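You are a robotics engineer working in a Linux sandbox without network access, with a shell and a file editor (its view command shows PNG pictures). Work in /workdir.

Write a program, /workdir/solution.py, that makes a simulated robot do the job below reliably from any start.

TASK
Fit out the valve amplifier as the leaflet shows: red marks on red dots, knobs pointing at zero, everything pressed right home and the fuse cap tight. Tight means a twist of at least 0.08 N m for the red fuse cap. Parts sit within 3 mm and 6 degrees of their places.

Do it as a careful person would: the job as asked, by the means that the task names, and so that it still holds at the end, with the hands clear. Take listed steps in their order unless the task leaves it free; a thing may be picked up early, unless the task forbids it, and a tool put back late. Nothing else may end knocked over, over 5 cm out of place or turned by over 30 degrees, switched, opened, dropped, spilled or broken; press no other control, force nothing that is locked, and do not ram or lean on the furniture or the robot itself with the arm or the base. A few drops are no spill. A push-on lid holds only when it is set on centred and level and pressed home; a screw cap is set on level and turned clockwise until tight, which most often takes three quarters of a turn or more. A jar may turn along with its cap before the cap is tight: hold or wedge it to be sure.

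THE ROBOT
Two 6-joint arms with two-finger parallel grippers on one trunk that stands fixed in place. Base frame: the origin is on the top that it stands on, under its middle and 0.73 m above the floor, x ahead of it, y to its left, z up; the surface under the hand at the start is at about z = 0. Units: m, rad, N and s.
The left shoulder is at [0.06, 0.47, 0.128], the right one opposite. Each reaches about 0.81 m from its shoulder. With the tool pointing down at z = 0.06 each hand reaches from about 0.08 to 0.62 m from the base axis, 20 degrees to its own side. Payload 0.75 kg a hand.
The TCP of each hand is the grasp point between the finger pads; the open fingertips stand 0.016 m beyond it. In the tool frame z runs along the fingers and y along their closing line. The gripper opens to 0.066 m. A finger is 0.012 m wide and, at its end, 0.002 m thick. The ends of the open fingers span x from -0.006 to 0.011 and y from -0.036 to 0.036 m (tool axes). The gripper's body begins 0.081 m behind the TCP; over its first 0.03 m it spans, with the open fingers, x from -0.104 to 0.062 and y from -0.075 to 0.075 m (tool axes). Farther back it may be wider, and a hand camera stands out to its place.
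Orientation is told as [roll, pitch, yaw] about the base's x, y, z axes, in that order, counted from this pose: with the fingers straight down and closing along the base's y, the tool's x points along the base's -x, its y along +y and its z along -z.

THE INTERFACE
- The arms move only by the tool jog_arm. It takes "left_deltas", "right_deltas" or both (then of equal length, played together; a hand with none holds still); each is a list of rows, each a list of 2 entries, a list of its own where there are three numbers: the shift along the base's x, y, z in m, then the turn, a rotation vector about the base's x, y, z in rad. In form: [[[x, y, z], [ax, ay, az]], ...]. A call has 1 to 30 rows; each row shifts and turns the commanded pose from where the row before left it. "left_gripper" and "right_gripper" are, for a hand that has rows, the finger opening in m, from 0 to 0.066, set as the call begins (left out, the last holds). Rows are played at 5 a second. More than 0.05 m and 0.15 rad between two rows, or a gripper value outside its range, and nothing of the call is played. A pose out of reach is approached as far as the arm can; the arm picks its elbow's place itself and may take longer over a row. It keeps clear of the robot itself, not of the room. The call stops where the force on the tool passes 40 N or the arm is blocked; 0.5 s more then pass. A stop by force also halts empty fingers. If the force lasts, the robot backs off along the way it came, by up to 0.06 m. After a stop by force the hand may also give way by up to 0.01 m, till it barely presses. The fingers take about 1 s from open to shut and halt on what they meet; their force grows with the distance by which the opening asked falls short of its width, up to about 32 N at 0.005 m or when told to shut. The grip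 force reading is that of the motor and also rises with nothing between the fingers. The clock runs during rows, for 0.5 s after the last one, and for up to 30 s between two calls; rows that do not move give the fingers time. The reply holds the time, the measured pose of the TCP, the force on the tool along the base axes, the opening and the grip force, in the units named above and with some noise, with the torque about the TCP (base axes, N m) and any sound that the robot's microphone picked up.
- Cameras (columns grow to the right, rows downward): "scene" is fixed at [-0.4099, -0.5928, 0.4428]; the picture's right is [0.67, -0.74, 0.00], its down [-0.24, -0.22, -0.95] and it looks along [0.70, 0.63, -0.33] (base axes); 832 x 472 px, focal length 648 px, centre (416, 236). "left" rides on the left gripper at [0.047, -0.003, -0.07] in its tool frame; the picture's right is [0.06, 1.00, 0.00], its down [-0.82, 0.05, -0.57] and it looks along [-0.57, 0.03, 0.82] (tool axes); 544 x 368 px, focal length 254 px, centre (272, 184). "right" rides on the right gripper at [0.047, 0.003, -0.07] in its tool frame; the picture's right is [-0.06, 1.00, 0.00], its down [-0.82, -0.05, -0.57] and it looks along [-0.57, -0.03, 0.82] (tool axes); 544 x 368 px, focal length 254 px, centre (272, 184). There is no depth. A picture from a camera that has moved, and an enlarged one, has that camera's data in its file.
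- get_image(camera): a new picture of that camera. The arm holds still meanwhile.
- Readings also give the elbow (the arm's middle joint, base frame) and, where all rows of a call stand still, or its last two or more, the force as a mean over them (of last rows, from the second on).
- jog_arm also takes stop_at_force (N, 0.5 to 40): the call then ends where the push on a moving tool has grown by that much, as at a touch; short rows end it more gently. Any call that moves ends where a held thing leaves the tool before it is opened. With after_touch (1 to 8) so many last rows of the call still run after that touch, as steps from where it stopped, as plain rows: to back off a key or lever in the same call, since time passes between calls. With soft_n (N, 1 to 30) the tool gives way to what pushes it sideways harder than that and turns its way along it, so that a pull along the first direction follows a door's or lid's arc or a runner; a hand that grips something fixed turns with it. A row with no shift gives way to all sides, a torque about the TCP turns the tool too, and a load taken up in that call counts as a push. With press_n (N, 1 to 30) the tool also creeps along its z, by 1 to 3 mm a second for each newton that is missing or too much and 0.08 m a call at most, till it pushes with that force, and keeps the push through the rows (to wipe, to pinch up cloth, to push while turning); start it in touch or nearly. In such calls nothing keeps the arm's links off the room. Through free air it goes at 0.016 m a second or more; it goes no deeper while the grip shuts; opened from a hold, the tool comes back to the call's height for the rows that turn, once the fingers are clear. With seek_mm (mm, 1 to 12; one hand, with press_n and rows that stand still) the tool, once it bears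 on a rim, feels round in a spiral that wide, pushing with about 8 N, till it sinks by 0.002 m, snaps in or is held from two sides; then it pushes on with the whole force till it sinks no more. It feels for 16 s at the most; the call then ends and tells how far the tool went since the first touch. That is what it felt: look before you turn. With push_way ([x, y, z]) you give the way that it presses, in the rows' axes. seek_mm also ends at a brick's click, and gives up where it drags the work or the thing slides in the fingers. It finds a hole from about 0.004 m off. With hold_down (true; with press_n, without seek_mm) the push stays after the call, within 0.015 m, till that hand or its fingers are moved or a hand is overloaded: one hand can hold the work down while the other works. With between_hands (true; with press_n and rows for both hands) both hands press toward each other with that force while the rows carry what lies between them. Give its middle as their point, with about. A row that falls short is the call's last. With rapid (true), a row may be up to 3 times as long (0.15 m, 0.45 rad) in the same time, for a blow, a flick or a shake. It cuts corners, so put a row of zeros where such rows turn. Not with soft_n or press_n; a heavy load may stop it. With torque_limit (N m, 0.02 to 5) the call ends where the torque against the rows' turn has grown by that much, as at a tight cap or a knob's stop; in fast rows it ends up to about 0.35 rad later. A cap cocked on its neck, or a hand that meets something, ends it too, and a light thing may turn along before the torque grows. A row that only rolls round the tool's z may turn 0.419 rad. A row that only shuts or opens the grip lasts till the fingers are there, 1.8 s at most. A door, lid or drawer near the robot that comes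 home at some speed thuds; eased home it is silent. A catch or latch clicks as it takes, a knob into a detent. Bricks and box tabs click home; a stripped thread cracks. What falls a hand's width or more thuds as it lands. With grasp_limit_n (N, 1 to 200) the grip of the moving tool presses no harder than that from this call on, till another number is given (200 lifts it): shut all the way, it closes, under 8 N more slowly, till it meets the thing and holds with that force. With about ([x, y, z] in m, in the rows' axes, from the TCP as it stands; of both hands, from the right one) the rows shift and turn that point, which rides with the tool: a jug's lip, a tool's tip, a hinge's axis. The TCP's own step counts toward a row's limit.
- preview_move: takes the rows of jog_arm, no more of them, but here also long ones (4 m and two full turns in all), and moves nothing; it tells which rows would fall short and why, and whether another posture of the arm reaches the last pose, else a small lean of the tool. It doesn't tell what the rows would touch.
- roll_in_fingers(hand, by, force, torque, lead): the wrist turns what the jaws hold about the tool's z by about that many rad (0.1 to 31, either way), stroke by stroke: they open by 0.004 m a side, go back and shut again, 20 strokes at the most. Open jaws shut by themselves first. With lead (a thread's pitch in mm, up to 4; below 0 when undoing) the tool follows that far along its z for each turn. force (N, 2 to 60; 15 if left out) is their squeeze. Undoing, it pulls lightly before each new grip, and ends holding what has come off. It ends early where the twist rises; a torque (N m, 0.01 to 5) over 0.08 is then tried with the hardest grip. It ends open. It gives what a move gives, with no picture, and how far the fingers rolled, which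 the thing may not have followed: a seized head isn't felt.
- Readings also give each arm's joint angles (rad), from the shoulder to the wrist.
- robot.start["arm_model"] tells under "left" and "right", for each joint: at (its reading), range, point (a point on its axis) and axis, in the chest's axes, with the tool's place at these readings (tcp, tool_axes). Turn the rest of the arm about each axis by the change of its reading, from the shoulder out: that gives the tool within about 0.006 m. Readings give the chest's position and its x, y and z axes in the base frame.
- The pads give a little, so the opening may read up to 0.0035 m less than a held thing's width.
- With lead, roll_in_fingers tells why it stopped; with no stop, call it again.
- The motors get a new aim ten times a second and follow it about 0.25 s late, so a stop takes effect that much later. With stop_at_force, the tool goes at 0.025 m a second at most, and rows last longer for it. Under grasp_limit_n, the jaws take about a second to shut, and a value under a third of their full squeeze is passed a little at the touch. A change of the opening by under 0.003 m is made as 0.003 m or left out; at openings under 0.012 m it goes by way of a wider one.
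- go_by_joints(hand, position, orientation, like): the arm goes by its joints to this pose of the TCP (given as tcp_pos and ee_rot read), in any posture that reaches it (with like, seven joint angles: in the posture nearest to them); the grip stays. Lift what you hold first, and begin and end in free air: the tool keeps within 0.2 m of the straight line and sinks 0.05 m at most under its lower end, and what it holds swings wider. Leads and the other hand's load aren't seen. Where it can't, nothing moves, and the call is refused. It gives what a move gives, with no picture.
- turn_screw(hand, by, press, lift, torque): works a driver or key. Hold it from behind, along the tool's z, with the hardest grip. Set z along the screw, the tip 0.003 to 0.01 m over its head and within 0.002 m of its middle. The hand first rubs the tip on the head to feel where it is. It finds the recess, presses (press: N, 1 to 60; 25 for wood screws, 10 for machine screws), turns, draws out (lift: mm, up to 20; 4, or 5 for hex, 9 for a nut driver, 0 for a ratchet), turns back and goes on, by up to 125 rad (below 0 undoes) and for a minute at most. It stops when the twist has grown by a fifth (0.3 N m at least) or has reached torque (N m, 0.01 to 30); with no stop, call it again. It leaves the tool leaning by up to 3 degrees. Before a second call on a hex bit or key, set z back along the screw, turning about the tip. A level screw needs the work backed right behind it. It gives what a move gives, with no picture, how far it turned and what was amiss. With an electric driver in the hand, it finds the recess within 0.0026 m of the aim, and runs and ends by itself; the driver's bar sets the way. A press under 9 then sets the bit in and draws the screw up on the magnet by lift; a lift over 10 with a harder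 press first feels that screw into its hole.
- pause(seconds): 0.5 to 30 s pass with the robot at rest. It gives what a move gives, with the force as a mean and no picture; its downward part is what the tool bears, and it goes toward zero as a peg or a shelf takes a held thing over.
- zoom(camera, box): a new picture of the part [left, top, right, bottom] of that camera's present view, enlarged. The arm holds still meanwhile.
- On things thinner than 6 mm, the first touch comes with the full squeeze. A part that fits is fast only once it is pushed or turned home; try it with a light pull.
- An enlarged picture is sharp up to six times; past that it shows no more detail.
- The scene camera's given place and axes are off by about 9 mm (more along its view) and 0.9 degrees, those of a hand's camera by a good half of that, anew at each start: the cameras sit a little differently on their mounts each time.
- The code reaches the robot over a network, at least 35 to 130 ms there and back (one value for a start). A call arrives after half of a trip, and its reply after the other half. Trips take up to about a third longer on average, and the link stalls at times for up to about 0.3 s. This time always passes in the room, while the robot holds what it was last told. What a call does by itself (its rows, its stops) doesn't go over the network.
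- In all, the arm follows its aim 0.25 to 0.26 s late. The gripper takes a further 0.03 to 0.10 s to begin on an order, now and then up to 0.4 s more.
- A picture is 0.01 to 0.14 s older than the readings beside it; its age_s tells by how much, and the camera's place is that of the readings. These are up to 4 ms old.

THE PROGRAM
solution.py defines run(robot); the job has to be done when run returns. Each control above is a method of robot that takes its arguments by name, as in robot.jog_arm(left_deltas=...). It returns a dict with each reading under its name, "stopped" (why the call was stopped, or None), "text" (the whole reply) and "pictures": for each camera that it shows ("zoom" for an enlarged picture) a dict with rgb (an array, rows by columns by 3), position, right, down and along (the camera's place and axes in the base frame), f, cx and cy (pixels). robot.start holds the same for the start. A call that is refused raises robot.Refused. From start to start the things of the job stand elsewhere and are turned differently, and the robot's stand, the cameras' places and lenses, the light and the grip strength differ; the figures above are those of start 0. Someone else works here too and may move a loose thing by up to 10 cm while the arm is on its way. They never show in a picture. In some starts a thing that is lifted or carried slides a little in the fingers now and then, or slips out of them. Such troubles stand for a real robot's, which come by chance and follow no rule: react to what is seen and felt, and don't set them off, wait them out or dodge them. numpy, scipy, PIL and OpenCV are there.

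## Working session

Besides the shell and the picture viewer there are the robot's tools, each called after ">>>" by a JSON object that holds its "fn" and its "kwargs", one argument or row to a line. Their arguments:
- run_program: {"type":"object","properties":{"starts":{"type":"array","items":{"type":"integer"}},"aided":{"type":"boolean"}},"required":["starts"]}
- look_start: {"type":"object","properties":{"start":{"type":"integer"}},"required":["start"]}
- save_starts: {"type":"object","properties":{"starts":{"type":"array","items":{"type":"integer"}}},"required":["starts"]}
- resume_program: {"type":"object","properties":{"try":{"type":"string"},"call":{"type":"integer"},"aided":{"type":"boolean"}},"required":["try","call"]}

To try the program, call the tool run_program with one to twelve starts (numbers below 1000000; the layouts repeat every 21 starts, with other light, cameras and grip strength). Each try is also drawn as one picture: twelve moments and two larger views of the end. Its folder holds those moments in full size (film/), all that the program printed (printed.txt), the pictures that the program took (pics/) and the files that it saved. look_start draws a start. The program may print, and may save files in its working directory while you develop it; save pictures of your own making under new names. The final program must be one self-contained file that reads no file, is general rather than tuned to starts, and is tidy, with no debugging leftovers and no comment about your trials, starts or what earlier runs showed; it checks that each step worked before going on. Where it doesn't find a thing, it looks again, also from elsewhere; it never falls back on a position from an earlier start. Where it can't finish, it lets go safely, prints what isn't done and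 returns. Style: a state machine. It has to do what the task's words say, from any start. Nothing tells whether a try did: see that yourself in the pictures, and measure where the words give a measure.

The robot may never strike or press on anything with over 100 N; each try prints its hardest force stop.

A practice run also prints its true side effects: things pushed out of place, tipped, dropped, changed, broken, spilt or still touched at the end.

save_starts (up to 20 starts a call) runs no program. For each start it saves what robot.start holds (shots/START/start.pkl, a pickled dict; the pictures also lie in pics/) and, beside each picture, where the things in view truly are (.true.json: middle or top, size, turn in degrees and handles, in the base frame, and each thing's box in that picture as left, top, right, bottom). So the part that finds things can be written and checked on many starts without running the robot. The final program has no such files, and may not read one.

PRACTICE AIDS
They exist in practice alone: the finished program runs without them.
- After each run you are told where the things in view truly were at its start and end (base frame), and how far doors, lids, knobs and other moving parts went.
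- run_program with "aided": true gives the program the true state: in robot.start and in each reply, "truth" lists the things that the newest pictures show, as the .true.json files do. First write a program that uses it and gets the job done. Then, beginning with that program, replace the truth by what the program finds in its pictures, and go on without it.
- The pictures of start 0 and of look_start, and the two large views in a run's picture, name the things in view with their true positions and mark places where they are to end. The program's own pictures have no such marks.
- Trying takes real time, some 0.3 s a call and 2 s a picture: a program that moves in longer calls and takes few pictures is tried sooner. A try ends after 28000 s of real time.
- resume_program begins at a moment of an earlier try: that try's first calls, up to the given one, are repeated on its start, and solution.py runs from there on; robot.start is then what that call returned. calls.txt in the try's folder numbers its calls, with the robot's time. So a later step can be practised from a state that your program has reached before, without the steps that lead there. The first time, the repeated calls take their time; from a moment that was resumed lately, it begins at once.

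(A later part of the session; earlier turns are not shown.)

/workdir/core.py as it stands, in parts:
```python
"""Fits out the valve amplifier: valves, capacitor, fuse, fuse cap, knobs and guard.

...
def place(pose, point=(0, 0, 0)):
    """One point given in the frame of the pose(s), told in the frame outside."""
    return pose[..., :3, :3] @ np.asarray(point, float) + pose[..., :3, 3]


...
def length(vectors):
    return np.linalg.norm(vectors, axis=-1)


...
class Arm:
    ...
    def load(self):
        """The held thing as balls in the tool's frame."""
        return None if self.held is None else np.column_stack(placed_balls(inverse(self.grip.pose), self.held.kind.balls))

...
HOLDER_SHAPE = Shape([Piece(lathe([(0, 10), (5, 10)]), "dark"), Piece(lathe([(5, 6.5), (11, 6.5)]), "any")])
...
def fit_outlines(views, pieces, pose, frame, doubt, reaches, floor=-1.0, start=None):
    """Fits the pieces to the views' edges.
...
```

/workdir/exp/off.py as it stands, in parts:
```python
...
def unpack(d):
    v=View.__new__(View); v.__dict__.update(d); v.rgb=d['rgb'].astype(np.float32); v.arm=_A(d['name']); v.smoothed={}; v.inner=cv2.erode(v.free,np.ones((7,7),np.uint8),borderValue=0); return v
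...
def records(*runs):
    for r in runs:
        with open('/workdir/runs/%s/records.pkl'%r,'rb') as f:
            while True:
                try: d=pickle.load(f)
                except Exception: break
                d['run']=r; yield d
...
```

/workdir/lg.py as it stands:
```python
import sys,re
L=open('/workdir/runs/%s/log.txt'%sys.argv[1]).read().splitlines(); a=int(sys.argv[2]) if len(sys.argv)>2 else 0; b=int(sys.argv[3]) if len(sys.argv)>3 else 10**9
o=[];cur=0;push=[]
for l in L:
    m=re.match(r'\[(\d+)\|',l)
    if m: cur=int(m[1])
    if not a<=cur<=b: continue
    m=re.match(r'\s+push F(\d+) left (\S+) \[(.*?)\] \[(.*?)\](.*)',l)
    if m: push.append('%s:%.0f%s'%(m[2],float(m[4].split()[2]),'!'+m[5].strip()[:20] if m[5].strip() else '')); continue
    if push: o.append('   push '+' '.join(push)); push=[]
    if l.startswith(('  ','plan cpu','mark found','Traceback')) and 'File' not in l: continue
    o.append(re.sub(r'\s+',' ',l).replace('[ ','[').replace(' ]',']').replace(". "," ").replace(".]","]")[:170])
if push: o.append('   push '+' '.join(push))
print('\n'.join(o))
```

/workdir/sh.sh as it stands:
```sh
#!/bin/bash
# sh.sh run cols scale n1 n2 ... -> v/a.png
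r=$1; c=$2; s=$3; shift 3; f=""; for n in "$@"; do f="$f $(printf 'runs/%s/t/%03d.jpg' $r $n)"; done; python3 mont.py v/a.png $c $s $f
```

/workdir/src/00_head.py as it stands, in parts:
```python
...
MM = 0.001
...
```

View /workdir/v/a.png

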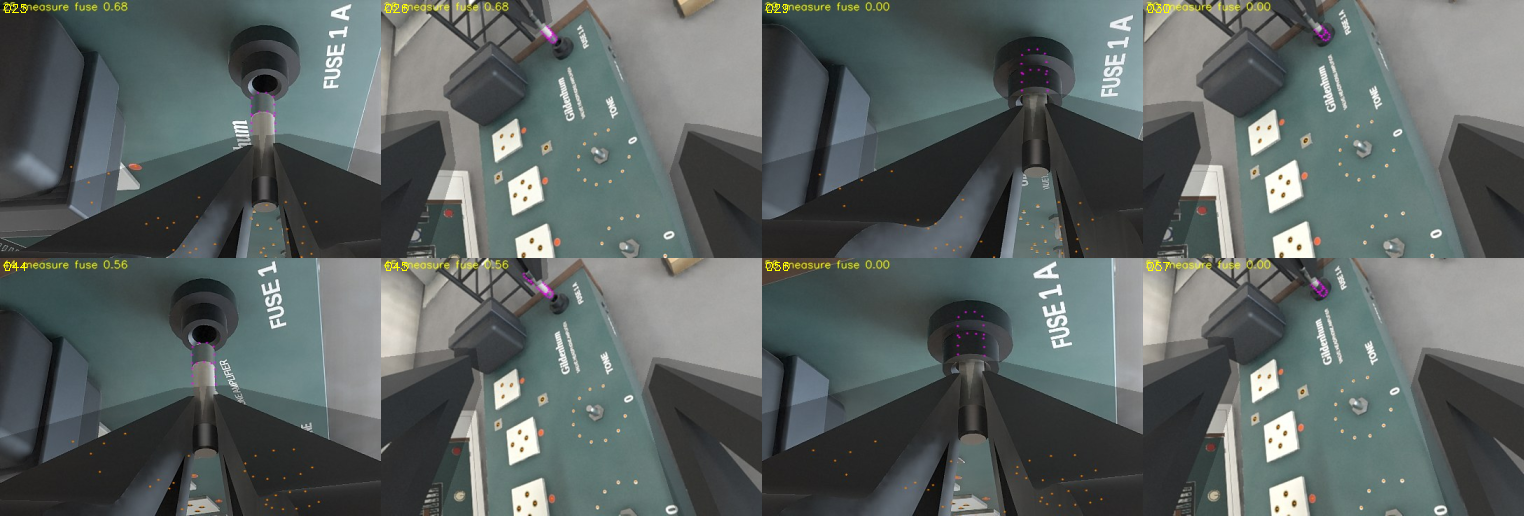

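```bash
cd /workdir && python3 lg.py 028_start41 225 470 | grep -v " holder \[\|== \|place cost\| held \[" | sed 's/fuse cap/cap/' | cut -c1-150 | head -70; python3 - <<'E'
import pickle
c=pickle.load(open('/workdir/runs/028_start44/calls.pkl','rb'))
for i in range(416,424):
    name,k,r=c[i]
    if 'right_tcp_pos' in r: print(i+1,name,r['right_tcp_pos'],r['right_wrist_force'],r['right_opening'],r.get('heard'))
E
```

```text
[226|349] measure [69, 70] cap 0.53 d [-0.2 0 0.3 -0.3 -0 0] marks [0, 30] ERR [-1.6 0.9 13.9 -0.4 -0.8 0.7] TRUE [-1 -0 12] yaw -94 tilt 0
[231|356] measure [73, 74] cap 0.57 d [-0.1 0.1 0.5 -0.4 -0.6 0] marks [0, 30] ERR [-0.6 0.1 10.7 -0.6 -0.4 0.2] TRUE [-1 1 8] yaw -95 tilt 1
   push 7.4:2 6.1:1 5.6:1 4.6:8 4.6:8
[241|364] measure [78, 79] cap 0.58 d [-0.2 0.1 0.5 -0.3 -0.7 0] marks [0, 30] ERR [-1.9 1.4 15.7 -0.9 -1.5 0.6] TRUE [-1 -0 13] yaw -94 tilt 0
[247|373] measure [82, 83] cap 0.67 d [-0 -0.2 0.3 -0.3 -1.3 -0] marks [0, 30] ERR [1.4 0.1 11.3 -0.3 -1.3 0.2] TRUE [-1 3 8] yaw -94 tilt 2
   push 7.8:4 7.8:6 7.5:13
[255|379] measure [87, 88] cap 0.63 d [-0.1 -0.2 -0.4 0.2 -0.1 0] marks [0, 30] ERR [1.2 0.8 14.4 -0.3 -1.7 0] TRUE [-2 3 12] yaw -94 tilt 1
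[262|390] beside [91] cap 0.50 d [-1.4 1.3 -0.3 0.2 -0.2 -0] 
[262|390] measure [92, 93] cap 0.50 d [0.1 0.1 0 0.2 -0.1 -0] marks [0, 30] ERR [-1.4 1.8 6.5 0.5 -0.4 -0.3] TRUE [1 1 5] yaw -94 tilt 3
[268|401] MOVED ceramic fuse [0.188, 0.077, 0.053] -110.0 2 -> [0.187, 0.076, 0.053] -105.0 1
[269|401] measure [96, 97] cap 0.71 d [-0.1 0.2 0.4 -0.2 -0 0] marks [0, 29] ERR [-0.9 -1.9 11.3 -0.1 0.1 -0.2] TRUE [2 2 10] yaw -94 tilt 3
[276|411] beside [100] cap 0.63 d [-1.7 0.5 -0.1 0 0 -0] 
[276|411] measure [101, 102] cap 0.63 d [-0 -0.1 -0.1 0 0.1 -0] marks [0, 30] ERR [0.4 1.7 9 -0.3 -0.2 0.1] TRUE [-1 3 7] yaw -94 tilt 3
[280|418] MOVED ceramic fuse [0.187, 0.076, 0.053] -105.0 1 -> [0.187, 0.075, 0.053] -109.0 1
[281|418] measure [105, 106] cap 0.69 d [-0 0.2 0.5 -0.3 -0.7 0] marks [0, 30] ERR [-1.3 -0.7 10.3 -0.4 -0.7 -0] TRUE [1 1 8] yaw -94 tilt 3
   push 8.5:2 4.1:5 4.1:1 4.1:11
[290|425] measure [110, 111] cap 0.67 d [-0.1 -0 0.1 -0.4 -0.6 0] marks [0, 30] ERR [-0.3 0.7 15 -0.7 -1.4 -0] TRUE [-1 1 13] yaw -94 tilt 0
[297|436] beside [114] cap 0.60 d [-1.6 -0.9 0.3 -0.2 0.1 0] 
[297|436] measure [115, 116] cap 0.60 d [0.1 0 -0.2 -0.2 0.1 0] marks [0, 30] ERR [-0.1 0.4 8.5 -0.6 -0.1 0] TRUE [0 2 6] yaw -94 tilt 1
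[303|447] MOVED ceramic fuse [0.187, 0.075, 0.053] -109.0 1 -> [0.187, 0.076, 0.053] -116.0 0
[304|447] measure [119, 120] cap 0.70 d [-0.1 -0.2 0.1 -0.4 -0.3 -0] marks [0, 30] ERR [1.1 2.2 11.5 -0.4 -0.3 -0.2] TRUE [-3 2 9] yaw -94 tilt 1
[310|457] MOVED ceramic fuse [0.187, 0.076, 0.053] -116.0 0 -> [0.187, 0.076, 0.053] -121.0 2
[311|457] measure [123, 124] cap 0.68 d [0 -0.1 0 -0.3 -0.1 -0] marks [0, 30] ERR [0.5 2.2 11 -0.4 -0.1 -0.2] TRUE [-3 1 9] yaw -94 tilt 2
   push 10.0:7 6.7:9 6.7:12 6.3:16
[320|464] measure [128, 129] cap 0.68 d [-0.2 0.1 0.6 -0.4 -0.5 -0] marks [0, 30] ERR [-0.2 1.4 14.2 -1.5 -0.8 0.1] TRUE [-2 1 12] yaw -93 tilt 1
[327|476] measure [132, 133] cap 0.72 d [0.2 0 -0.5 -0.1 0.3 0] marks [0, 30] ERR [-0 -1 9.8 0.1 0.1 -0.1] TRUE [1 3 8] yaw -93 tilt 1
   push 7.5:1 6.3:2 5.8:3 3.6:7 3.6:10
[334|484] SETBACK PRESS Setback the cap does not go into its place | press:2701 lift:2435
[340|494] MOVED ceramic fuse [0.187, 0.076, 0.053] -121.0 2 -> [0.187, 0.074, 0.053] -123.0 0
[341|494] chassis left 43 [302.9 24.6 -0.8 0.3 -0 177.1] ([0.296, 0.027, 0.048], 178.0)
[351|516] above rest [-1 -0.1 4.7 -0.1 -0 0.3]
   push 7.8:2 5.8:3 5.6:14
[360|527] locate [135] cap 0.79 d [0.6 -1.3 0.7 0.4 -0.3 30] 
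[360|527] grip right cost 1.48 h14 w22 tilt 7 eye [-2 37 86]
[363|528] last look [136] cap 0.80 d [0 0.1 0.3 -0 0.2 -0] 
[369|540] closed 20.6 gap 46 F 31.2 miss [0.8 -0.6 1.1 0 -0.1 -0.4]
[381|552] beside [143] cap 0.22 d [3.3 1.8 -0.7 0 -0.2 0] 
[381|552] measure [144, 145] cap 0.22 d [-0 0.4 0.6 0 -0.2 0] marks [0, 30] ERR [4.4 2 30.5 -0.1 0.1 0.2] TRUE [-1 -2 31] yaw -49 tilt 1
[381|552] SETBACK CARRY Setback the cap does not show where the fingers should hold it | carry:2678 arrive:2395 measure:2364
[388|565] chassis left 37 [303.6 24.6 -0.2 0.2 0 177.2] ([0.296, 0.027, 0.048], 178.0)
[400|582] beside [151] cap 0.30 d [-1.1 3 1.4 0.1 0.2 -0] 
[400|582] measure [152, 153] cap 0.30 d [0.2 0.7 1.4 0.1 0.2 -0] marks [5, 30] ERR [-0 3.4 34.3 0.1 -0.1 0.5] TRUE [-1 -2 33] yaw -63 tilt 0
[407|594] MOVED ceramic fuse [0.187, 0.074, 0.053] -123.0 0 -> [0.186, 0.074, 0.053] -127.0 3
[408|594] measure [156, 157] cap 0.57 d [-0.1 0.2 0.2 -0.4 0.1 -0] marks [0, 30] ERR [-2.9 -2.3 10.4 -0.4 0.1 0.1] TRUE [1 2 9] yaw -63 tilt 0
[414|604] MOVED ceramic fuse [0.186, 0.074, 0.053] -127.0 3 -> [0.187, 0.074, 0.053] -135.0 0
[415|604] measure [160, 161] cap 0.56 d [-0.1 -0.1 -0.1 -0.2 0.3 0] marks [0, 30] ERR [0.2 -0.9 10.6 -0.4 0.3 -0.1] TRUE [-1 1 9] yaw -63 tilt 0
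   push 7.7:1 6.3:2 5.3:2 3.2:4 3.1:7
[423|611] beside [164] cap 0.00 d [0.1 -0.4 -0.7 -0 0.1 0] 
[423|611] measure [165, 166] cap 0.00 d [0.1 -0.4 -0.7 -0 0.1 0] marks [0, 30] ERR [1 -0.2 2.9 0.2 0.5 0] TRUE [-0 -1 3] yaw -63 tilt 0
[423|611] SETBACK PRESS Setback the cap does not show where the fingers should hold it | press:2700 press:2427 measure:2364
[430|624] chassis left 34 [303 24.3 -0.3 0.3 0.1 177.2] ([0.296, 0.027, 0.048], 178.0)
[442|641] measure [172, 173] cap 0.71 d [-0 0.3 0.7 -0 -0.2 0.1] marks [0, 30] ERR [1.7 -0.8 39.5 0.3 -0.3 -0.3] TRUE [-3 1 37] yaw -46 tilt 3
[449|653] MOVED ceramic fuse [0.187, 0.074, 0.053] -135.0 0 -> [0.187, 0.074, 0.053] -145.0 1
[450|653] measure [176, 177] cap 0.80 d [-0.1 0 -0.3 -0 -0.4 0] marks [0, 30] ERR [0.3 0.7 9.2 0.5 -0.4 -0.2] TRUE [-1 -0 7] yaw -46 tilt 3
   push 4.1:4 4.0:7 4.0:9 4.0:11
[457|660] MOVED amplifier chassis [0.297, 0.029, 0.048] 177.0 0 -> [0.296, 0.026, 0.048] 178.0 0
[459|660] measure [181, 182] cap 0.79 d [-0.1 0.1 -0.1 0 0.2 0] marks [0, 30] ERR [1.4 1.5 14.5 -0.5 -0.1 -0.3] TRUE [-1 -1 13] yaw -45 tilt 0
[462|662] measure [185, 186] cap 0.77 d [-0.1 -0.1 -0.1 -0 -0.3 -0] marks [0, 30] ERR [0.3 0.1 9.4 0.3 -0.1 0.2] TRUE [-0 1 8] yaw -45 tilt 1
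   push 5.6:-1 6.1:0 4.9:3 3.7:5 3.7:7
[470|671] MOVED ceramic fuse [0.187, 0.074, 0.053] -145.0 1 -> [0.185, 0.071, 0.053] -144.0 0
417 jog_arm [0.2994, -0.0996, 0.0766] [0.7, 1.8, 9.2] 0.0205 None
418 jog_arm [0.2994, -0.0997, 0.0766] [0.4, 2.0, 0.4] 0.0205 None
421 jog_arm [0.2956, -0.1035, 0.1049] [3.9, 7.4, -26.9] 0.0203 None
423 jog_arm [0.3135, -0.1338, 0.0972] [-4.2, -12.0, -9.5] 0.02 None
```

```bash
cd /workdir && for s in 37 38 39 40 41 42 43 44; do echo "# $s"; python3 lg.py 028_start$s | grep "inspect.*cap\|twist" | sed 's/ d \[[^]]*\]//; s/.*twist roll=\([0-9.]*\) twist=\([-0-9.]*\) aside=\([0-9.]*\) sunk=\([-0-9.]*\) resists=\(.\).*/\2\5/' | awk '/inspect/{if(s)print "   " s; s=""; print; next}{s=s" "$0}' | sed 's/F//g' | cut -c1-330; done
```

```text
# 37
[244|359] inspect [78, 79] fuse cap 0.68 marks [22, 29] ERR [-0.2 0.2 2.2 0.8 2.2 0] TRUE [1 1 3] yaw -107 tilt 0
    0.077 0.056 0.106 0.094 0.06 0.068 0.066 0.05 0.067 0.12 0.091 0.099 0.118 0.113 0.099 0.086 0.07 0.094 0.074 0.067 0.101 0.071 0.088 0.06 0.051 0.069 0.091 0.111 0.099 0.102 0.083 0.09 0.091 0.194T 0.36T
[388|562] inspect [83] fuse cap 0.76 marks [5, 29] ERR [1.7 -1.5 0.3 0.5 0.2 -0] TRUE [1 1 0] yaw -107 tilt 0
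# 38
[281|383] inspect [100, 101] fuse cap 0.63 marks [10, 29] ERR [0.1 -0.2 1.5 -1.5 -1.6 0] TRUE [-0 0 3] yaw -174 tilt 0
    0.106 0.115 0.112 0.075 0.14 0.103 0.076 0.058 0.065 0.076 0.061 0.094 0.09 0.08 0.097 0.134 0.083 0.117 0.076 0.1 0.119 0.109 0.121 0.099 0.075 0.087 0.087 0.073 0.068 0.059 0.104 0.117 0.094 0.167 0.283T 0.3T
[429|579] inspect [105] fuse cap 0.73 marks [5, 29] ERR [1.4 2.7 2.2 0.2 -0.1 0] TRUE [-0 0 0] yaw -173 tilt 0
    0.417 0.244T 0.413 0.214T
[464|625] inspect [109, 110] fuse cap 0.71 marks [16, 28] ERR [0.1 -0.6 -0.1 -1.3 -0.5 0] TRUE [-0 0 0] yaw -173 tilt 0
# 39
[252|363] inspect [83, 84] fuse cap 0.70 marks [8, 36] ERR [0.1 0.4 2.5 2.2 -0.4 -0] TRUE [-0 -0 3] yaw -84 tilt 0
    0.063 0.086 0.062 0.088 0.089 0.06 0.076 0.07 0.059 0.056 0.074 0.064 0.006 0.052 0.056 0.063 0.087 0.101 0.094 0.066 0.063 0.057 0.054 0.06 0.044 0.043 0.03 0.083 0.06 0.066 0.084 0.073 0.071 0.12 0.23T 0.198T
[401|573] inspect [88] fuse cap 0.77 marks [0, 28] ERR [0.1 -0.5 -0.5 -0.1 0.3 0] TRUE [-0 -0 0] yaw -83 tilt 0
# 40
[205|291] inspect [63, 64] fuse cap 0.67 marks [22, 29] ERR [-0.1 -0.3 2.5 -1.8 0.5 -0] TRUE [0 1 3] yaw -26 tilt 0
    0.053 0.083 0.11 0.093 0.103 0.091 0.073 0.043 0.073 0.054 0.056 0.061 0.019 0.133 0.097 0.111 0.043 0.12 0.103 0.08 0.09 0.049 0.073 0.064 0.047 0.03 0.059 0.031 0.056 0.032 0.07 0.069 0.059 0.146 0.216T 0.392T
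[356|496] inspect [68] fuse cap 0.75 marks [6, 23] ERR [1.5 1.4 0.3 0.1 0.5 0] TRUE [0 1 0] yaw -25 tilt 0
# 41
[575|815] inspect [240, 241] fuse cap 0.61 marks [7, 31] ERR [0.4 0.6 3.3 1.4 -1 -0] TRUE [1 1 3] yaw 124 tilt 0
    0.088 0.067 0.106 0.084 0.096 0.117 0.109 0.09 0.103 0.087 0.079 0.05 0.09 0.074 0.08 0.088 0.09 0.117 0.13 0.094 0.131 0.066 0.07 0.063 0.09 0.054 0.077 0.081 0.091 0.122 0.105 0.081 0.1 0.196T 0.228T
[716|1013] inspect [245] fuse cap 0.64 marks [0, 28] ERR [1.9 0.1 0.2 0.5 0.2 -0] TRUE [1 1 0] yaw 121 tilt 0
# 42
[195|287] inspect [56, 57] fuse cap 0.64 marks [11, 27] ERR [-0.3 -0.1 1.7 0.3 1.4 0] TRUE [-0 -1 3] yaw -14 tilt 0
    0.083 0.083 0.09 0.074 0.04 0.055 0.063 0.049 0.059 0.087 0.051 0.081 0.091 0.097 0.074 0.09 0.08 0.057 0.073 0.044 0.06 0.019 0.063 0.064 0.055 0.075 0.064 0.077 0.066 0.075 0.098 0.079 0.091 0.111 0.17T 0.239T
[346|504] inspect [61, 62] fuse cap 0.64 marks [14, 28] ERR [-0.3 0.3 -0.9 2.2 2.1 0] TRUE [-0 -1 0] yaw -14 tilt 0
# 43
[200|298] inspect [55, 56] fuse cap 0.71 marks [11, 27] ERR [-0.5 0.2 2 0.3 2.3 0] TRUE [1 1 3] yaw 179 tilt 0
    0.063 0.087 0.083 0.07 0.083 0.046 0.087 0.1 0.07 0.086 0.073 0.063 0.063 0.072 0.113 0.093 0.092 0.079 0.076 0.063 0.078 0.063 0.102 0.082 0.098 0.085 0.067 0.084 0.105 0.087 0.083 0.086 0.108 0.147 0.231T 0.25T
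[350|504] inspect [60] fuse cap 0.76 marks [5, 27] ERR [0.3 1 -0.1 -0.2 0.3 0] TRUE [1 1 0] yaw 179 tilt 0
# 44
[596|777] inspect [244, 245] fuse cap 0.69 marks [11, 30] ERR [0.2 -0.2 1.9 -0.2 -2.4 -0] TRUE [0 -0 3] yaw 90 tilt 0
    0.011 0.054 0.007T 0.03 0.003 0.022T 0.04 0.069 0.128T -0.029 0.01 -0.012T 0.014 -0.019 0.07T -0.026 0.073 0.059 0.084T 0.007 0.051 0.092T -0.001 0.1T
[728|961] inspect [249, 250] fuse cap 0.67 marks [17, 29] ERR [0.2 -0.1 0 0.8 -1.2 0] TRUE [0 -0 1] yaw -44 tilt 0
```

```bash
cd /workdir && for s in 44 38 41; do echo "# $s"; python3 lg.py 028_start$s | grep "twist" | sed 's/.*twist roll=\([0-9.]*\) twist=\([-0-9.]*\) aside=\([0-9]*\.[0-9]\)[0-9]* sunk=\([-0-9]*\.[0-9]\)[0-9]* resists=\(.\).*/\1:\2,\3,\4\5/' | tr '\n' ' ' | sed 's/F / /g' | rev | cut -c1-560 | rev; echo; done; python3 lg.py 028_start44 596 615 | cut -c1-160; python3 - <<'E'
import pickle
c=pickle.load(open('/workdir/runs/028_start44/calls.pkl','rb'))
for i in range(600,625):
    name,k,r=c[i]
    if name=='jog_arm':
        a='left' if 'left_deltas' in k else 'right'
        print(i+1,a,len(k[a+'_deltas']),r[a+'_tcp_pos'],r[a+'_wrist_force'],r[a+'_moment'],r[a+'_opening'],r[a+'_joint angles'])
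E
```

```text
# 44

# 38

# 41

[596|777] holder [243] holder 0.59 d [-0.1 -0.2 0 -0 0 -0] 
[596|777] inspect [244, 245] fuse cap 0.69 d [0.2 -0.3 2.5 -0.1 -2.4 -0] marks [11, 30] ERR [0.2 -0.2 1.9 -0.2 -2.4 -0] TRUE [0 -0 3] yaw 90 tilt 0
[596|777] == SCREW fuse cap cpu 54
[601|784] last look [246] fuse cap 0.87 d [1.1 0 2.3 0.1 -0 -0] 
[609|798] twist roll=0.36 twist=0.011 aside=1.095 sunk=0.029 resists=False
[612|801] twist roll=0.72 twist=0.054 aside=2.625 sunk=0.077 resists=False
[615|804] twist roll=1.08 twist=0.007 aside=3.843 sunk=0.269 resists=True
602 right 9 [0.3003, -0.2347, 0.0768] [-0.8, 1.0, 1.7] [-0.06, 0.08, -0.02] 0.0445 [0.78, -0.124, 0.0, 2.288, -0.014, 0.644, -0.131]
603 right 8 [0.3019, -0.2336, 0.0794] [0.3, 0.8, 3.1] [-0.03, 0.08, -0.05] 0.0445 [0.782, -0.131, 0.0, 2.29, -0.021, 0.634, -0.127]
604 right 8 [0.3017, -0.2331, 0.0786] [0.2, 0.4, 0.4] [0.0, -0.04, -0.09] 0.0445 [0.78, -0.124, 0.0, 2.283, -0.014, 0.642, -0.134]
605 right 8 [0.3007, -0.2336, 0.0787] [-1.3, 0.0, 1.8] [-0.05, 0.03, -0.01] 0.0445 [0.782, -0.127, 0.0, 2.286, -0.014, 0.644, -0.131]
606 right 4 [0.3008, -0.2345, 0.0786] [0.5, 1.6, 5.2] [-0.08, 0.09, -0.06] 0.021 [0.78, -0.127, 0.0, 2.286, -0.014, 0.644, -0.136]
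607 right 3 [0.3001, -0.2316, 0.0794] [-1.2, -2.8, -3.0] [0.2, -0.02, 0.09] 0.021 [0.864, -0.113, 0.0, 2.271, -0.222, 0.679, 0.447]
610 right 3 [0.2994, -0.2291, 0.0796] [-1.8, -2.4, -1.2] [0.01, 0.0, 0.04] 0.021 [0.934, -0.077, 0.0, 2.231, -0.363, 0.764, 0.958]
613 right 3 [0.3003, -0.2273, 0.0792] [-1.5, -2.8, -2.1] [0.19, 0.02, 0.1] 0.021 [0.977, -0.017, 0.0, 2.161, -0.419, 0.89, 1.375]
616 right 1 [0.3003, -0.2273, 0.0792] [-1.5, -1.5, -5.2] [0.24, -0.04, 0.06] 0.021 [0.977, -0.016, 0.0, 2.157, -0.419, 0.894, 1.379]
617 right 4 [0.3007, -0.2279, 0.0802] [-1.0, -2.2, -0.1] [-0.02, 0.06, 0.01] 0.032 [0.977, -0.016, 0.0, 2.155, -0.422, 0.901, 1.381]
618 right 9 [0.3007, -0.2342, 0.0805] [1.9, 3.8, -1.1] [-0.04, 0.07, -0.05] 0.032 [0.777, -0.136, 0.0, 2.29, -0.005, 0.639, -0.141]
619 right 8 [0.3018, -0.235, 0.076] [0.4, -0.3, 1.5] [-0.03, 0.0, 0.04] 0.032 [0.778, -0.12, 0.0, 2.286, -0.021, 0.642, -0.127]
620 right 8 [0.3015, -0.232, 0.08] [-0.4, 0.7, 2.0] [0.05, -0.08, -0.06] 0.032 [0.784, -0.127, 0.0, 2.281, -0.017, 0.644, -0.129]
621 right 8 [0.3005, -0.2339, 0.0795] [0.1, 0.4, 2.4] [0.04, -0.06, 0.04] 0.032 [0.782, -0.133, 0.0, 2.288, -0.014, 0.642, -0.134]
622 right 8 [0.3012, -0.2335, 0.0778] [-0.3, 0.0, 2.5] [-0.07, 0.02, 0.0] 0.032 [0.784, -0.124, 0.0, 2.285, -0.021, 0.644, -0.124]
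623 right 4 [0.3013, -0.2339, 0.0773] [-0.1, 1.0, 4.4] [-0.06, 0.07, -0.05] 0.0208 [0.78, -0.124, 0.0, 2.286, -0.017, 0.641, -0.129]
624 right 3 [0.3007, -0.231, 0.0784] [-2.8, -3.9, -0.4] [0.21, -0.06, 0.1] 0.0208 [0.864, -0.112, 0.0, 2.271, -0.223, 0.672, 0.452]bash: rev: command not found
bash: rev: command not found
bash: rev: command not found
bash: rev: command not found
bash: rev: command not found
bash: rev: command not found
```

```bash
cd /workdir && python3 lg.py 028_start41 800 906 | grep -v "==" | cut -c1-150 | tail -32; echo; python3 lg.py 028_start43 440 500 | grep -v "==" | cut -c1-150 | tail -22
```

```text
[822|1165] !! snap
   push 3.1:19!snap
[827|1170] inspect [272, 273] small knob 0.58 d [0 0 -0.8 -0.2 -0.2 0.6] marks [24, 34] ERR [0.1 -0 -0.1 -0.2 -0.2 0.6] TRUE [1 1 0] yaw 1 tilt 0
[827|1170] DONE small knob legs 1 snapped True presses 0 tries 0 TRUE [1 1 0] yaw 1 tilt 0
[832|1176] locate [274] guard 0.50 d [-1.3 -0.8 0.1 -0 0.1 -0.1] 
[832|1176] grip right cost 4.52 h125 w48 tilt 60 eye [-8 34 196]
[835|1186] last look [275] guard 0.61 d [2.1 0.9 -0.3 -0.1 -0.1 0.3] 
[840|1195] closed 47.4 gap 66 F 31.1 miss [0.4 0.6 1.8 0.2 -0.1 -0.1]
[842|1198] held [276] guard 0.58 d [-0.2 -1.1 -0.1 -0.6 -0.2 0.1] (slid 0.58 kept 0.58)
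[842|1198] place cost=2.368 index=4.786
[846|1203] swung [277] guard 0.60 d [-0.1 -38.5 4.4 -17.8 0 0.1] (stayed 0.39)
[846|1203] held [278] guard 0.60 d [-0.1 -38.5 4.4 -17.8 0 0.1] (slid 0.40 kept 0.23)
[846|1203] SETBACK CARRY Setback the guard has slid in the fingers | carry:2678 arrive:2391 check_hold:2201
[852|1212] chassis left 39 [302.8 22.4 0.3 0.1 0 177.9] ([0.296, 0.026, 0.048], 178.0)
[852|1212] place cost=2.362 index=inf
[857|1221] held [279] guard 0.56 d [1.6 -8.4 -1 -3.9 -0.9 0.1] (slid 0.57 kept 0.56)
[857|1221] SETBACK CARRY Setback the guard has slid in the fingers | carry:2678 arrive:2391 check_hold:2201
[863|1233] chassis left 36 [303 23.1 -0.4 -0.1 -0.1 178] ([0.296, 0.026, 0.048], 178.0)
[863|1233] place cost=2.42 index=inf
[868|1245] held [280] guard 0.60 d [-0.3 -11.6 -0.1 -5.4 0.2 0.1] (slid 0.60 kept 0.60)
[868|1245] SETBACK CARRY Setback the guard has slid in the fingers | carry:2678 arrive:2391 check_hold:2201
[874|1256] chassis left 33 [302.9 22.7 -0.2 0.1 0 178.1] ([0.296, 0.026, 0.048], 178.0)
[879|1270] held [281] guard 0.51 d [-0.4 -0.8 -0.2 -0.5 0.2 0] (slid 0.52 kept 0.51)
[881|1275] above rest [0.1 0.3 5 0.1 -0 -0.1]
   push 7.5:-1 6.4:4 5.6:5
[887|1283] SETBACK LOCATE Setback the right camera cannot get at the guard | locate:2657 locate:2093 go_and_look:2081
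[893|1288] chassis left 39 [303.9 24.5 -0.1 -0.1 -0.1 177.9] ([0.296, 0.026, 0.048], 178.0)
[895|1292] SETBACK LOCATE Setback the right camera cannot get at the guard | locate:2657 locate:2093 go_and_look:2081
[899|1294] chassis left 39 [302.3 23.7 -0.4 0.1 -0.1 177.9] ([0.296, 0.026, 0.048], 178.0)
[901|1297] SETBACK LOCATE Setback the right camera cannot get at the guard | locate:2657 locate:2093 go_and_look:2081
[905|1300] chassis left 39 [302.1 22.9 0.2 0.2 -0 177.9] ([0.296, 0.026, 0.048], 178.0)
[905|1300] SETBACK CHOOSE Missing the guard has to be looked for | choose:2642

[441|613] !! snap
   push 2.2:18!snap
[446|618] inspect [83, 84] small knob 0.64 d [0 0.1 -1 0.6 0.4 0.3] marks [18, 25] ERR [-0.1 0.2 -0 0.6 0.3 0.3] TRUE [1 1 0] yaw 0 tilt 0
[446|618] DONE small knob legs 1 snapped True presses 0 tries 0 TRUE [1 1 0] yaw 0 tilt 0
[451|628] locate [85] guard 0.69 d [-0.8 -0.3 -0.3 0.1 -0 0.3] 
[451|628] grip right cost 3.32 h125 w48 tilt 22 eye [-6 -16 203]
[454|641] last look [86] guard 0.46 d [2.1 0.3 0.4 -0.6 -0.9 -0.3] 
[460|652] closed 47.6 gap 66 F 31.6 miss [-4.6 -3.1 -1.9 0.5 -0.5 -0.7]
[462|654] held [87] guard 0.56 d [2.7 -6.4 -0 -2.4 0.3 0.6] (slid 0.56 kept 0.56)
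[462|654] place cost=inf index=2.702
[466|666] held [88] guard 0.52 d [1.4 -15.9 0.7 -7.4 -0.7 0] (slid 0.52 kept 0.32)
[466|666] SETBACK SET_DOWN Setback the guard has slid in the fingers | set_down:2686 set_down:2218 check_hold:2201
[472|676] chassis left 42 [400.4 68.1 -1 0 0 -90] ([0.405, 0.061, 0.048], -91.0)
[472|676] place cost=inf index=inf
[477|691] held [89] guard 0.53 d [-0.8 1.4 -0.4 0.6 0.5 -0.1] (slid 0.53 kept 0.53)
[482|703] above rest [0.6 0.5 3.3 0 -0.1 -0.2]
   push 8.0:-2 4.0:4 3.6:8
[493|719] locate [90] guard 0.61 d [-3.1 -2 -0.8 -0 -0.3 179.9] 
[493|719] grip left cost 0.38 h125 w12 tilt 15 eye [-25 -5 202]
[496|728] last look [91] guard 0.59 d [-1.5 0.3 0.3 -0.2 0.6 0.1] 
[500|734] closed 11.5 gap 36 F 32.3 miss [1.2 -0.2 0.5 0.4 0.1 -0]
```

```bash
cd /workdir && python3 lg.py 028_start40 425 470 | grep -v "==" | cut -c1-150 | tail -14; echo; python3 lg.py 028_start44 755 776 | cut -c1-150 | tail -8; grep -h "beside" runs/028*/log.txt | awk '{print $4,$5,$6}' | sed 's/ d$//' | sort | tr '\n' ';' | cut -c1-1200
```

```text
[427|594] held [87] small knob 0.67 d [-0.6 -0.5 -0.1 -0.1 -0 0.5] (slid 0.68 kept 0.67)
[427|594] place cost=1.29 index=inf
[430|596] held [88] small knob 0.63 d [0 -0 -0.1 0 -0.1 -0.3] (slid 0.63 kept 0.63)
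[437|602] measure [89, 90] small knob 0.67 d [-0 -0 -0.3 -0.9 -0.3 0.4] marks [8, 33] ERR [0.2 1.5 41.9 -0.4 -0.4 0.2] TRUE [0 2 42] yaw 0 tilt 0
[443|610] beside [91] small knob 0.17 d [0.2 -0.7 0.3 -0.2 0.1 0] 
[443|610] measure [92, 93] small knob 0.17 d [0 -0.1 0.1 -0.2 0.1 -0] marks [5, 26] ERR [-1.1 -0.1 13.2 0.1 0.3 -0.3] TRUE [0 -1 14] yaw -1 tilt 1
[443|610] SETBACK ALIGN Setback the small knob does not show where the fingers should hold it | align:2695 align:2404 measure:2364
[451|624] chassis right 38 [295.9 31.6 -3.4 -0.3 -0.1 -92.5] ([0.299, 0.033, 0.048], -93.0)
[451|624] place cost=1.212 index=inf
[456|635] held [94] small knob 0.64 d [-0.1 0.1 0.1 0.1 -0 0.1] (slid 0.64 kept 0.64)
[463|641] measure [95, 96] small knob 0.66 d [-0.1 0.1 -0.4 -0.1 -0.2 0.3] marks [7, 34] ERR [0.4 -0.6 40 -0.2 0 0.4] TRUE [1 -1 40] yaw -1 tilt 1
[467|644] beside [97] small knob 0.35 d [-0 -0.7 0.7 0.1 0.3 -0.2] 
[467|644] measure [98, 99] small knob 0.35 d [0.1 -0.1 0.5 0.1 0.3 -0.2] marks [6, 27] ERR [-0.8 0.4 14.4 0.4 0.2 -0.3] TRUE [0 0 15] yaw -1 tilt 1
   push 13.5:2 10.9:2 8.4:2 5.4:2 3.5:4 3.4:7 3.3:13 3.2:15 3.1:17

[765|1017] closed 31.0 gap 56 F 33.0 miss [0.6 -0.2 2.1 0 0.1 -0.5]
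[767|1020] held [259] large knob 0.65 d [0.4 0.5 -0.3 0.1 -0.2 0.6] (slid 0.65 kept 0.65)
[767|1020] == CARRY large knob cpu 61
[767|1020] place cost=1.333 index=inf
[771|1027] held [260] large knob 0.69 d [0 0.1 -0 0 -0.2 0.1] (slid 0.69 kept 0.69)
[775|1031] SETBACK CARRY Setback the left arm cannot reach that far | carry:2678 arrive:2394 line:417 reach:412
[775|1031] == RECOVER large knob cpu 62
[775|1031] == FIND_CHASSIS large knob cpu 62
fuse cap 0.00;fuse cap 0.00;fuse cap 0.14;fuse cap 0.22;fuse cap 0.30;fuse cap 0.49;fuse cap 0.50;fuse cap 0.60;fuse cap 0.63;fuse cap 0.69;fuse cap 0.74;fuse cap 0.75;fuse cap 0.77;fuse cap 0.78;guard 0.45;guard 0.45;guard 0.45;guard 0.46;guard 0.46;guard 0.46;guard 0.47;guard 0.52;guard 0.52;guard 0.54;guard 0.61;guard 0.62;guard 0.62;guard 0.63;guard 0.64;guard 0.64;guard 0.67;guard 0.73;large knob 0.56;large knob 0.58;small knob 0.17;small knob 0.35;small knob 0.39;small knob 0.58;small knob 0.60;small knob 0.64;small knob 0.71;
```

```bash
cd /workdir && sed -n 1,34p src/00_head.py; cat exp/off.py | head -40; ./sh.sh 027_start36 4 0.7 82 83 89 90; cat > /tmp/a.py <<'E'
import sys,glob
sys.path[:0]=['/workdir','/workdir/exp']
from off import *
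for d in sorted(glob.glob('/workdir/runs/028*')):
    o=[]
    for r in records(d.split('/')[-1]):
        if r['tag']=='holder':
            v=unpack(r['views'][0]); 
            f=fit_outlines([v],HOLDER_SHAPE.body,r['pose'],r['pose'],[1e-4]*6,(1.2*MM,))
            o.append('%d:%.2f/%.0f/%.1f'%(r['call'],r['score'],f.amount.sum()*1000,length(place(r['pose'])-place(r['prior']))*1000))
    print(d[-7:],' '.join(o[-12:]))
E
python3 /tmp/a.py 2>&1 | tail -12 | cut -c1-260
```

```text
"""Fits out the valve amplifier: valves, capacitor, fuse, fuse cap, knobs and guard.

Units are m, rad, N and s unless a name or a comment says otherwise. A pose is a 4 x 4 matrix.
"""
import copy
import itertools
from dataclasses import dataclass, field, replace
from enum import Enum, auto
from functools import cache, cached_property, partial

import cv2
import numpy as np
from scipy.optimize import least_squares, linear_sum_assignment
from scipy.spatial import ConvexHull
from scipy.spatial.transform import Rotation

MM = 0.001
DEG = np.pi / 180
UP = np.array([0.0, 0.0, 1.0])


class Setback(Exception):
    """A step did not work; the message says how that showed."""


class NoWay(Setback):
    """An arm has not moved, since there is no free way to its goal."""


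class Missing(Setback):
    """It is not known where a thing is."""

    def __init__(self, kind):
        super().__init__(f"the {kind.name} has to be looked for")
import sys; sys.path[:0]=['/workdir','/workdir/exp']
from core import *
import pickle, time, json, glob
from PIL import Image
np.set_printoptions(precision=2,suppress=True,linewidth=200)
class FakeRobot:
    def __init__(s,start): s.start=start
def arms_for(start):
    link=Link(FakeRobot(start)); return link,{n:Arm(link,n) for n in SIDES}
def save(name,im): Image.fromarray(np.clip(im,0,255).astype(np.uint8)).save('/workdir/v/'+name)
def sheet(name,ims,cols,scale=1.0):
    ims=[cv2.resize(np.clip(i,0,255).astype(np.uint8),None,fx=scale,fy=scale,interpolation=cv2.INTER_AREA if scale<1 else cv2.INTER_CUBIC) for i in ims]
    h=max(i.shape[0] for i in ims); w=max(i.shape[1] for i in ims); rows=-(-len(ims)//cols)
    o=np.zeros((rows*h,cols*w,3),np.uint8)
    for k,i in enumerate(ims): o[k//cols*h:k//cols*h+i.shape[0],k%cols*w:k%cols*w+i.shape[1]]=i
    save(name,o)
def dots(im,px,col=(255,0,255),r=1):
    for p in np.reshape(px,(-1,2)):
        if np.abs(p).max()<5000: cv2.circle(im,(int(p[0]*16),int(p[1]*16)),int(r*16),col,-1 if r<=1.5 else 1,cv2.LINE_AA,4)
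def text(im,t,y=14,col=(255,255,0)): cv2.putText(im,str(t),(3,y),cv2.FONT_HERSHEY_SIMPLEX,0.5,col,1,cv2.LINE_AA)
def u8(v): return np.ascontiguousarray(np.clip(v.rgb,0,255).astype(np.uint8))
class _A:
    def __init__(s,n): s.name=n; s.side=SIDES[n]
def unpack(d):
    v=View.__new__(View); v.__dict__.update(d); v.rgb=d['rgb'].astype(np.float32); v.arm=_A(d['name']); v.smoothed={}; v.inner=cv2.erode(v.free,np.ones((7,7),np.uint8),borderValue=0); return v
def load(path): return [unpack(d) for d in pickle.load(open(path,'rb'))]
def rect(v,T,xr,yr,ppm=6,gamma=0.7,gridstep=5):
    """plane z=0 of pose T, mm ranges; x right, y up"""
    xs=np.arange(xr[0]*ppm,xr[1]*ppm)/ppm; ys=np.arange(yr[1]*ppm,yr[0]*ppm,-1)/ppm
    im=sample(v.rgb,v.project(moved(T,plane(xs*MM,ys*MM,0.0))),cv2.INTER_CUBIC)
    im=np.ascontiguousarray(np.clip(255*(np.clip(im,0,255)/255)**gamma*1.1,0,255).astype(np.uint8)); o=im.copy()
    for x in range(-300,300,gridstep):
        if xr[0]<x<xr[1]:
            c=int((x-xr[0])*ppm); cv2.line(o,(c,0),(c,im.shape[0]),(0,255,255) if x%(2*gridstep)==0 else (0,120,160),1)
            if x%(2*gridstep)==0: cv2.putText(im,str(x),(c+1,10),0,0.35,(255,255,0),1,cv2.LINE_AA); cv2.putText(o,str(x),(c+1,10),0,0.35,(255,255,0),1,cv2.LINE_AA)
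        if yr[0]<x<yr[1]:
            c=int((yr[1]-x)*ppm); cv2.line(o,(0,c),(im.shape[1],c),(0,255,255) if x%(2*gridstep)==0 else (0,120,160),1)
            if x%(2*gridstep)==0: cv2.putText(im,str(x),(1,c-1),0,0.35,(255,255,0),1,cv2.LINE_AA); cv2.putText(o,str(x),(1,c-1),0,0.35,(255,255,0),1,cv2.LINE_AA)
    return cv2.addWeighted(im,0.7,o,0.3,0)

start37 219:0.63/71/0.3 220:0.48/68/0.3 226:0.52/29/0.3 227:0.46/53/0.4 232:0.73/30/0.2 233:0.49/48/0.4 239:0.56/24/0.1 240:0.53/24/0.1 243:0.23/25/1.8 244:0.52/20/0.2 387:0.15/48/6.7 388:0.51/24/0.2
start38 260:0.60/40/0.4 261:0.46/26/0.1 267:0.62/36/0.3 268:0.46/34/0.1 276:0.68/24/0.2 277:0.15/19/2.1 280:0.20/31/3.0 281:0.17/22/1.0 428:0.25/25/1.9 429:0.24/22/1.9 463:0.18/28/2.9 464:0.19/23/4.4
start39 224:0.02/20/7.8 225:0.73/68/0.5 232:0.08/30/10.4 233:0.62/47/0.4 239:0.05/24/8.7 240:0.65/60/0.5 247:0.04/29/8.9 248:0.66/25/0.1 251:0.31/28/2.7 252:0.69/23/0.1 400:0.00/0/0.0 401:0.72/23/0.1
start40 187:0.58/96/0.2 188:0.52/65/0.3 190:0.68/72/0.4 191:0.46/67/0.2 194:0.66/36/0.2 195:0.51/59/0.3 200:0.68/23/0.1 201:0.40/36/0.2 204:0.16/26/2.0 205:0.57/29/0.2 355:0.07/47/6.4 356:0.49/28/0.3
start41 556:0.65/102/0.5 557:0.57/62/1.3 559:0.57/68/0.5 560:0.57/64/1.4 564:0.63/20/0.3 565:0.47/55/0.9 570:0.20/37/8.7 571:0.45/25/0.2 574:0.06/24/3.0 575:0.53/23/0.2 715:0.00/0/0.0 716:0.51/25/0.2
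start42 173:0.61/106/0.5 174:0.60/68/1.0 176:0.60/58/0.2 177:0.59/68/1.3 184:0.56/23/0.4 185:0.43/46/0.5 190:0.43/19/0.3 191:0.48/25/0.1 194:0.18/25/3.6 195:0.58/23/0.1 345:0.00/0/0.0 346:0.60/26/0.1
start43 180:0.66/101/0.7 181:0.45/67/0.2 183:0.57/64/0.4 184:0.51/65/0.3 188:0.64/28/0.2 189:0.44/40/0.3 195:0.60/22/0.1 196:0.42/19/0.3 199:0.26/24/1.4 200:0.52/24/0.2 349:0.15/25/2.0 350:0.42/24/0.2
start44 573:0.72/83/0.2 574:0.45/67/0.2 576:0.65/85/0.2 577:0.60/60/0.4 584:0.65/35/0.3 585:0.61/49/0.3 591:0.65/25/0.1 592:0.54/28/0.4 595:0.13/25/2.0 596:0.59/23/0.2 727:0.26/24/1.4 728:0.55/26/0.2
```

View /workdir/v/a.png

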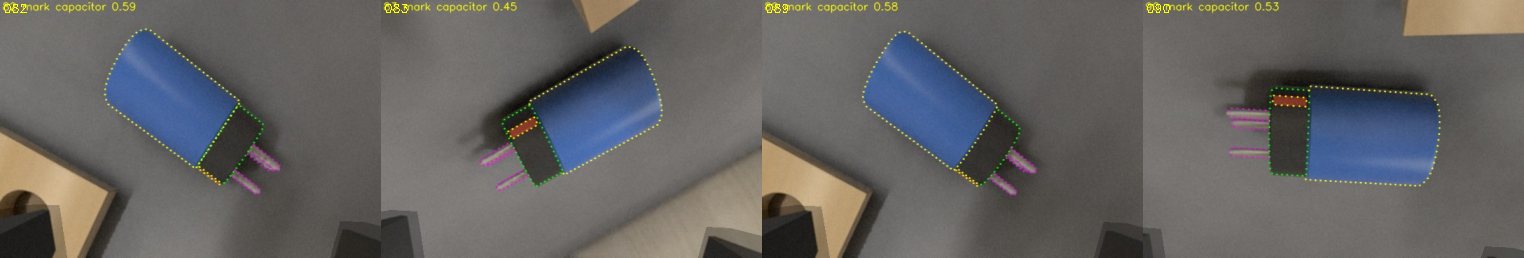

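```bash
cd /workdir && grep -h "\] mark \[" runs/02[5-8]*/log.txt | sed 's/.*\] \(.*\) [0-9.]* d .*mark \([0-9.]*\) \([0-9]*\)/\1:\2:\3/' | awk -F: '{a[$1]=a[$1]" "$2"/"$3} END{for(k in a){print k; print a[k]}}' | while read l; do echo "$l" | tr ' ' '\n' | sort | tr '\n' ' ' | cut -c1-900; echo; done; sed -n 1,104p src/54_shapes.py | cut -c1-170 | sed -n 1,104p | grep -n "LOOKS" -A3 | head -12; grep -n "red" src/54_shapes.py src/58_things.py | cut -c1-190
```

```text
knob large 

0.82/31 0.88/31 0.91/31 0.91/31 0.92/31 0.92/31 0.92/31 0.94/31 0.94/31 0.95/31 0.95/31 

small valve 

0.00/0 0.00/0 0.00/0 0.00/0 0.00/0 0.00/0 0.00/0 0.00/0 0.00/12 0.22/33 0.25/26 0.28/21 0.28/33 0.31/23 0.31/51 0.32/51 0.34/50 0.35/50 0.37/59 0.38/59 0.39/21 0.39/23 0.39/28 0.40/21 0.40/25 0.42/38 0.43/76 0.44/12 0.45/25 0.46/63 0.48/23 0.48/26 0.49/25 0.50/21 0.52/20 0.53/21 0.53/23 0.53/26 0.54/30 0.55/21 0.56/21 0.57/26 0.58/30 0.60/25 0.61/21 0.62/21 0.62/28 0.63/23 0.63/26 0.65/26 0.66/21 0.67/26 0.67/28 0.68/25 0.68/25 0.69/25 0.69/26 0.71/26 0.71/30 0.72/23 0.74/25 0.74/26 0.75/25 0.76/25 0.76/25 0.78/26 

capacitor 

0.00/0 0.00/0 0.00/0 0.00/0 0.00/0 0.00/0 0.00/0 0.01/2 0.01/3 0.02/2 0.14/12 0.16/14 0.19/12 0.19/14 0.24/14 0.30/26 0.31/26 0.39/30 0.40/26 0.40/30 0.42/30 0.44/26 0.47/30 0.48/29 0.50/26 0.52/14 0.59/26 0.61/24 0.68/24 0.68/24 

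large valve 

0.00/0 0.00/0 0.00/0 0.00/0 0.00/0 0.00/12 0.34/46 0.42/16 0.45/40 0.45/72 0.52/30 0.54/18 0.55/26 0.56/26 0.57/26 0.58/30 0.59/26 0.59/28 0.59/28 0.59/30 0.59/30 0.61/22 0.62/28 0.63/28 0.64/28 0.65/28 0.65/28 0.66/28 0.67/26 0.67/26 0.68/28 0.70/28 

knob small 

0.84/22 0.88/22 0.92/22 0.92/22 0.92/22 0.93/22 0.93/22 0.93/22 

7:LOOKS = {"dark": (0.0, -0.5, -0.5), "bright": (0.4, 0.4, 0.2), "red": (0.7, -0.7, 0.0),
8-         "blue": (-0.7, 0.0, 0.7), "wood": (1.0, 0.0, -1.0), "cream": (1.1, 1.1, -1.7), "any": None}
9-
10-
src/54_shapes.py:7:LOOKS = {"dark": (0.0, -0.5, -0.5), "bright": (0.4, 0.4, 0.2), "red": (0.7, -0.7, 0.0),
src/54_shapes.py:32:def red_rib(radius, bottom, top):
src/54_shapes.py:33:    return Piece(brick((-1.7, 1.7), (-radius - 0.6, -radius + 0.2), (bottom, top)), "red", 3.0)
src/54_shapes.py:85:                          [red_rib(15.3, 1.7, 13.3), *pins(VALVE_PINS)])
src/54_shapes.py:88:                          [red_rib(15.3, 1.7, 13.3), *pins(VALVE_PINS)])
src/54_shapes.py:91:                        [red_rib(15.4, 1, 13), *pins(CAPACITOR_PINS)])
src/54_shapes.py:94:CAP_SHAPE = Shape([Piece(lathe([(0, 10.8), (20.5, 10.8), (22, 9.5)]), "red")])
src/58_things.py:100:CAP = Kind("fuse cap", CAP_SHAPE, [cylinder(0.011, 0, 0.022)], [stance(CAP_SHAPE)], ("red", 0.011),
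```

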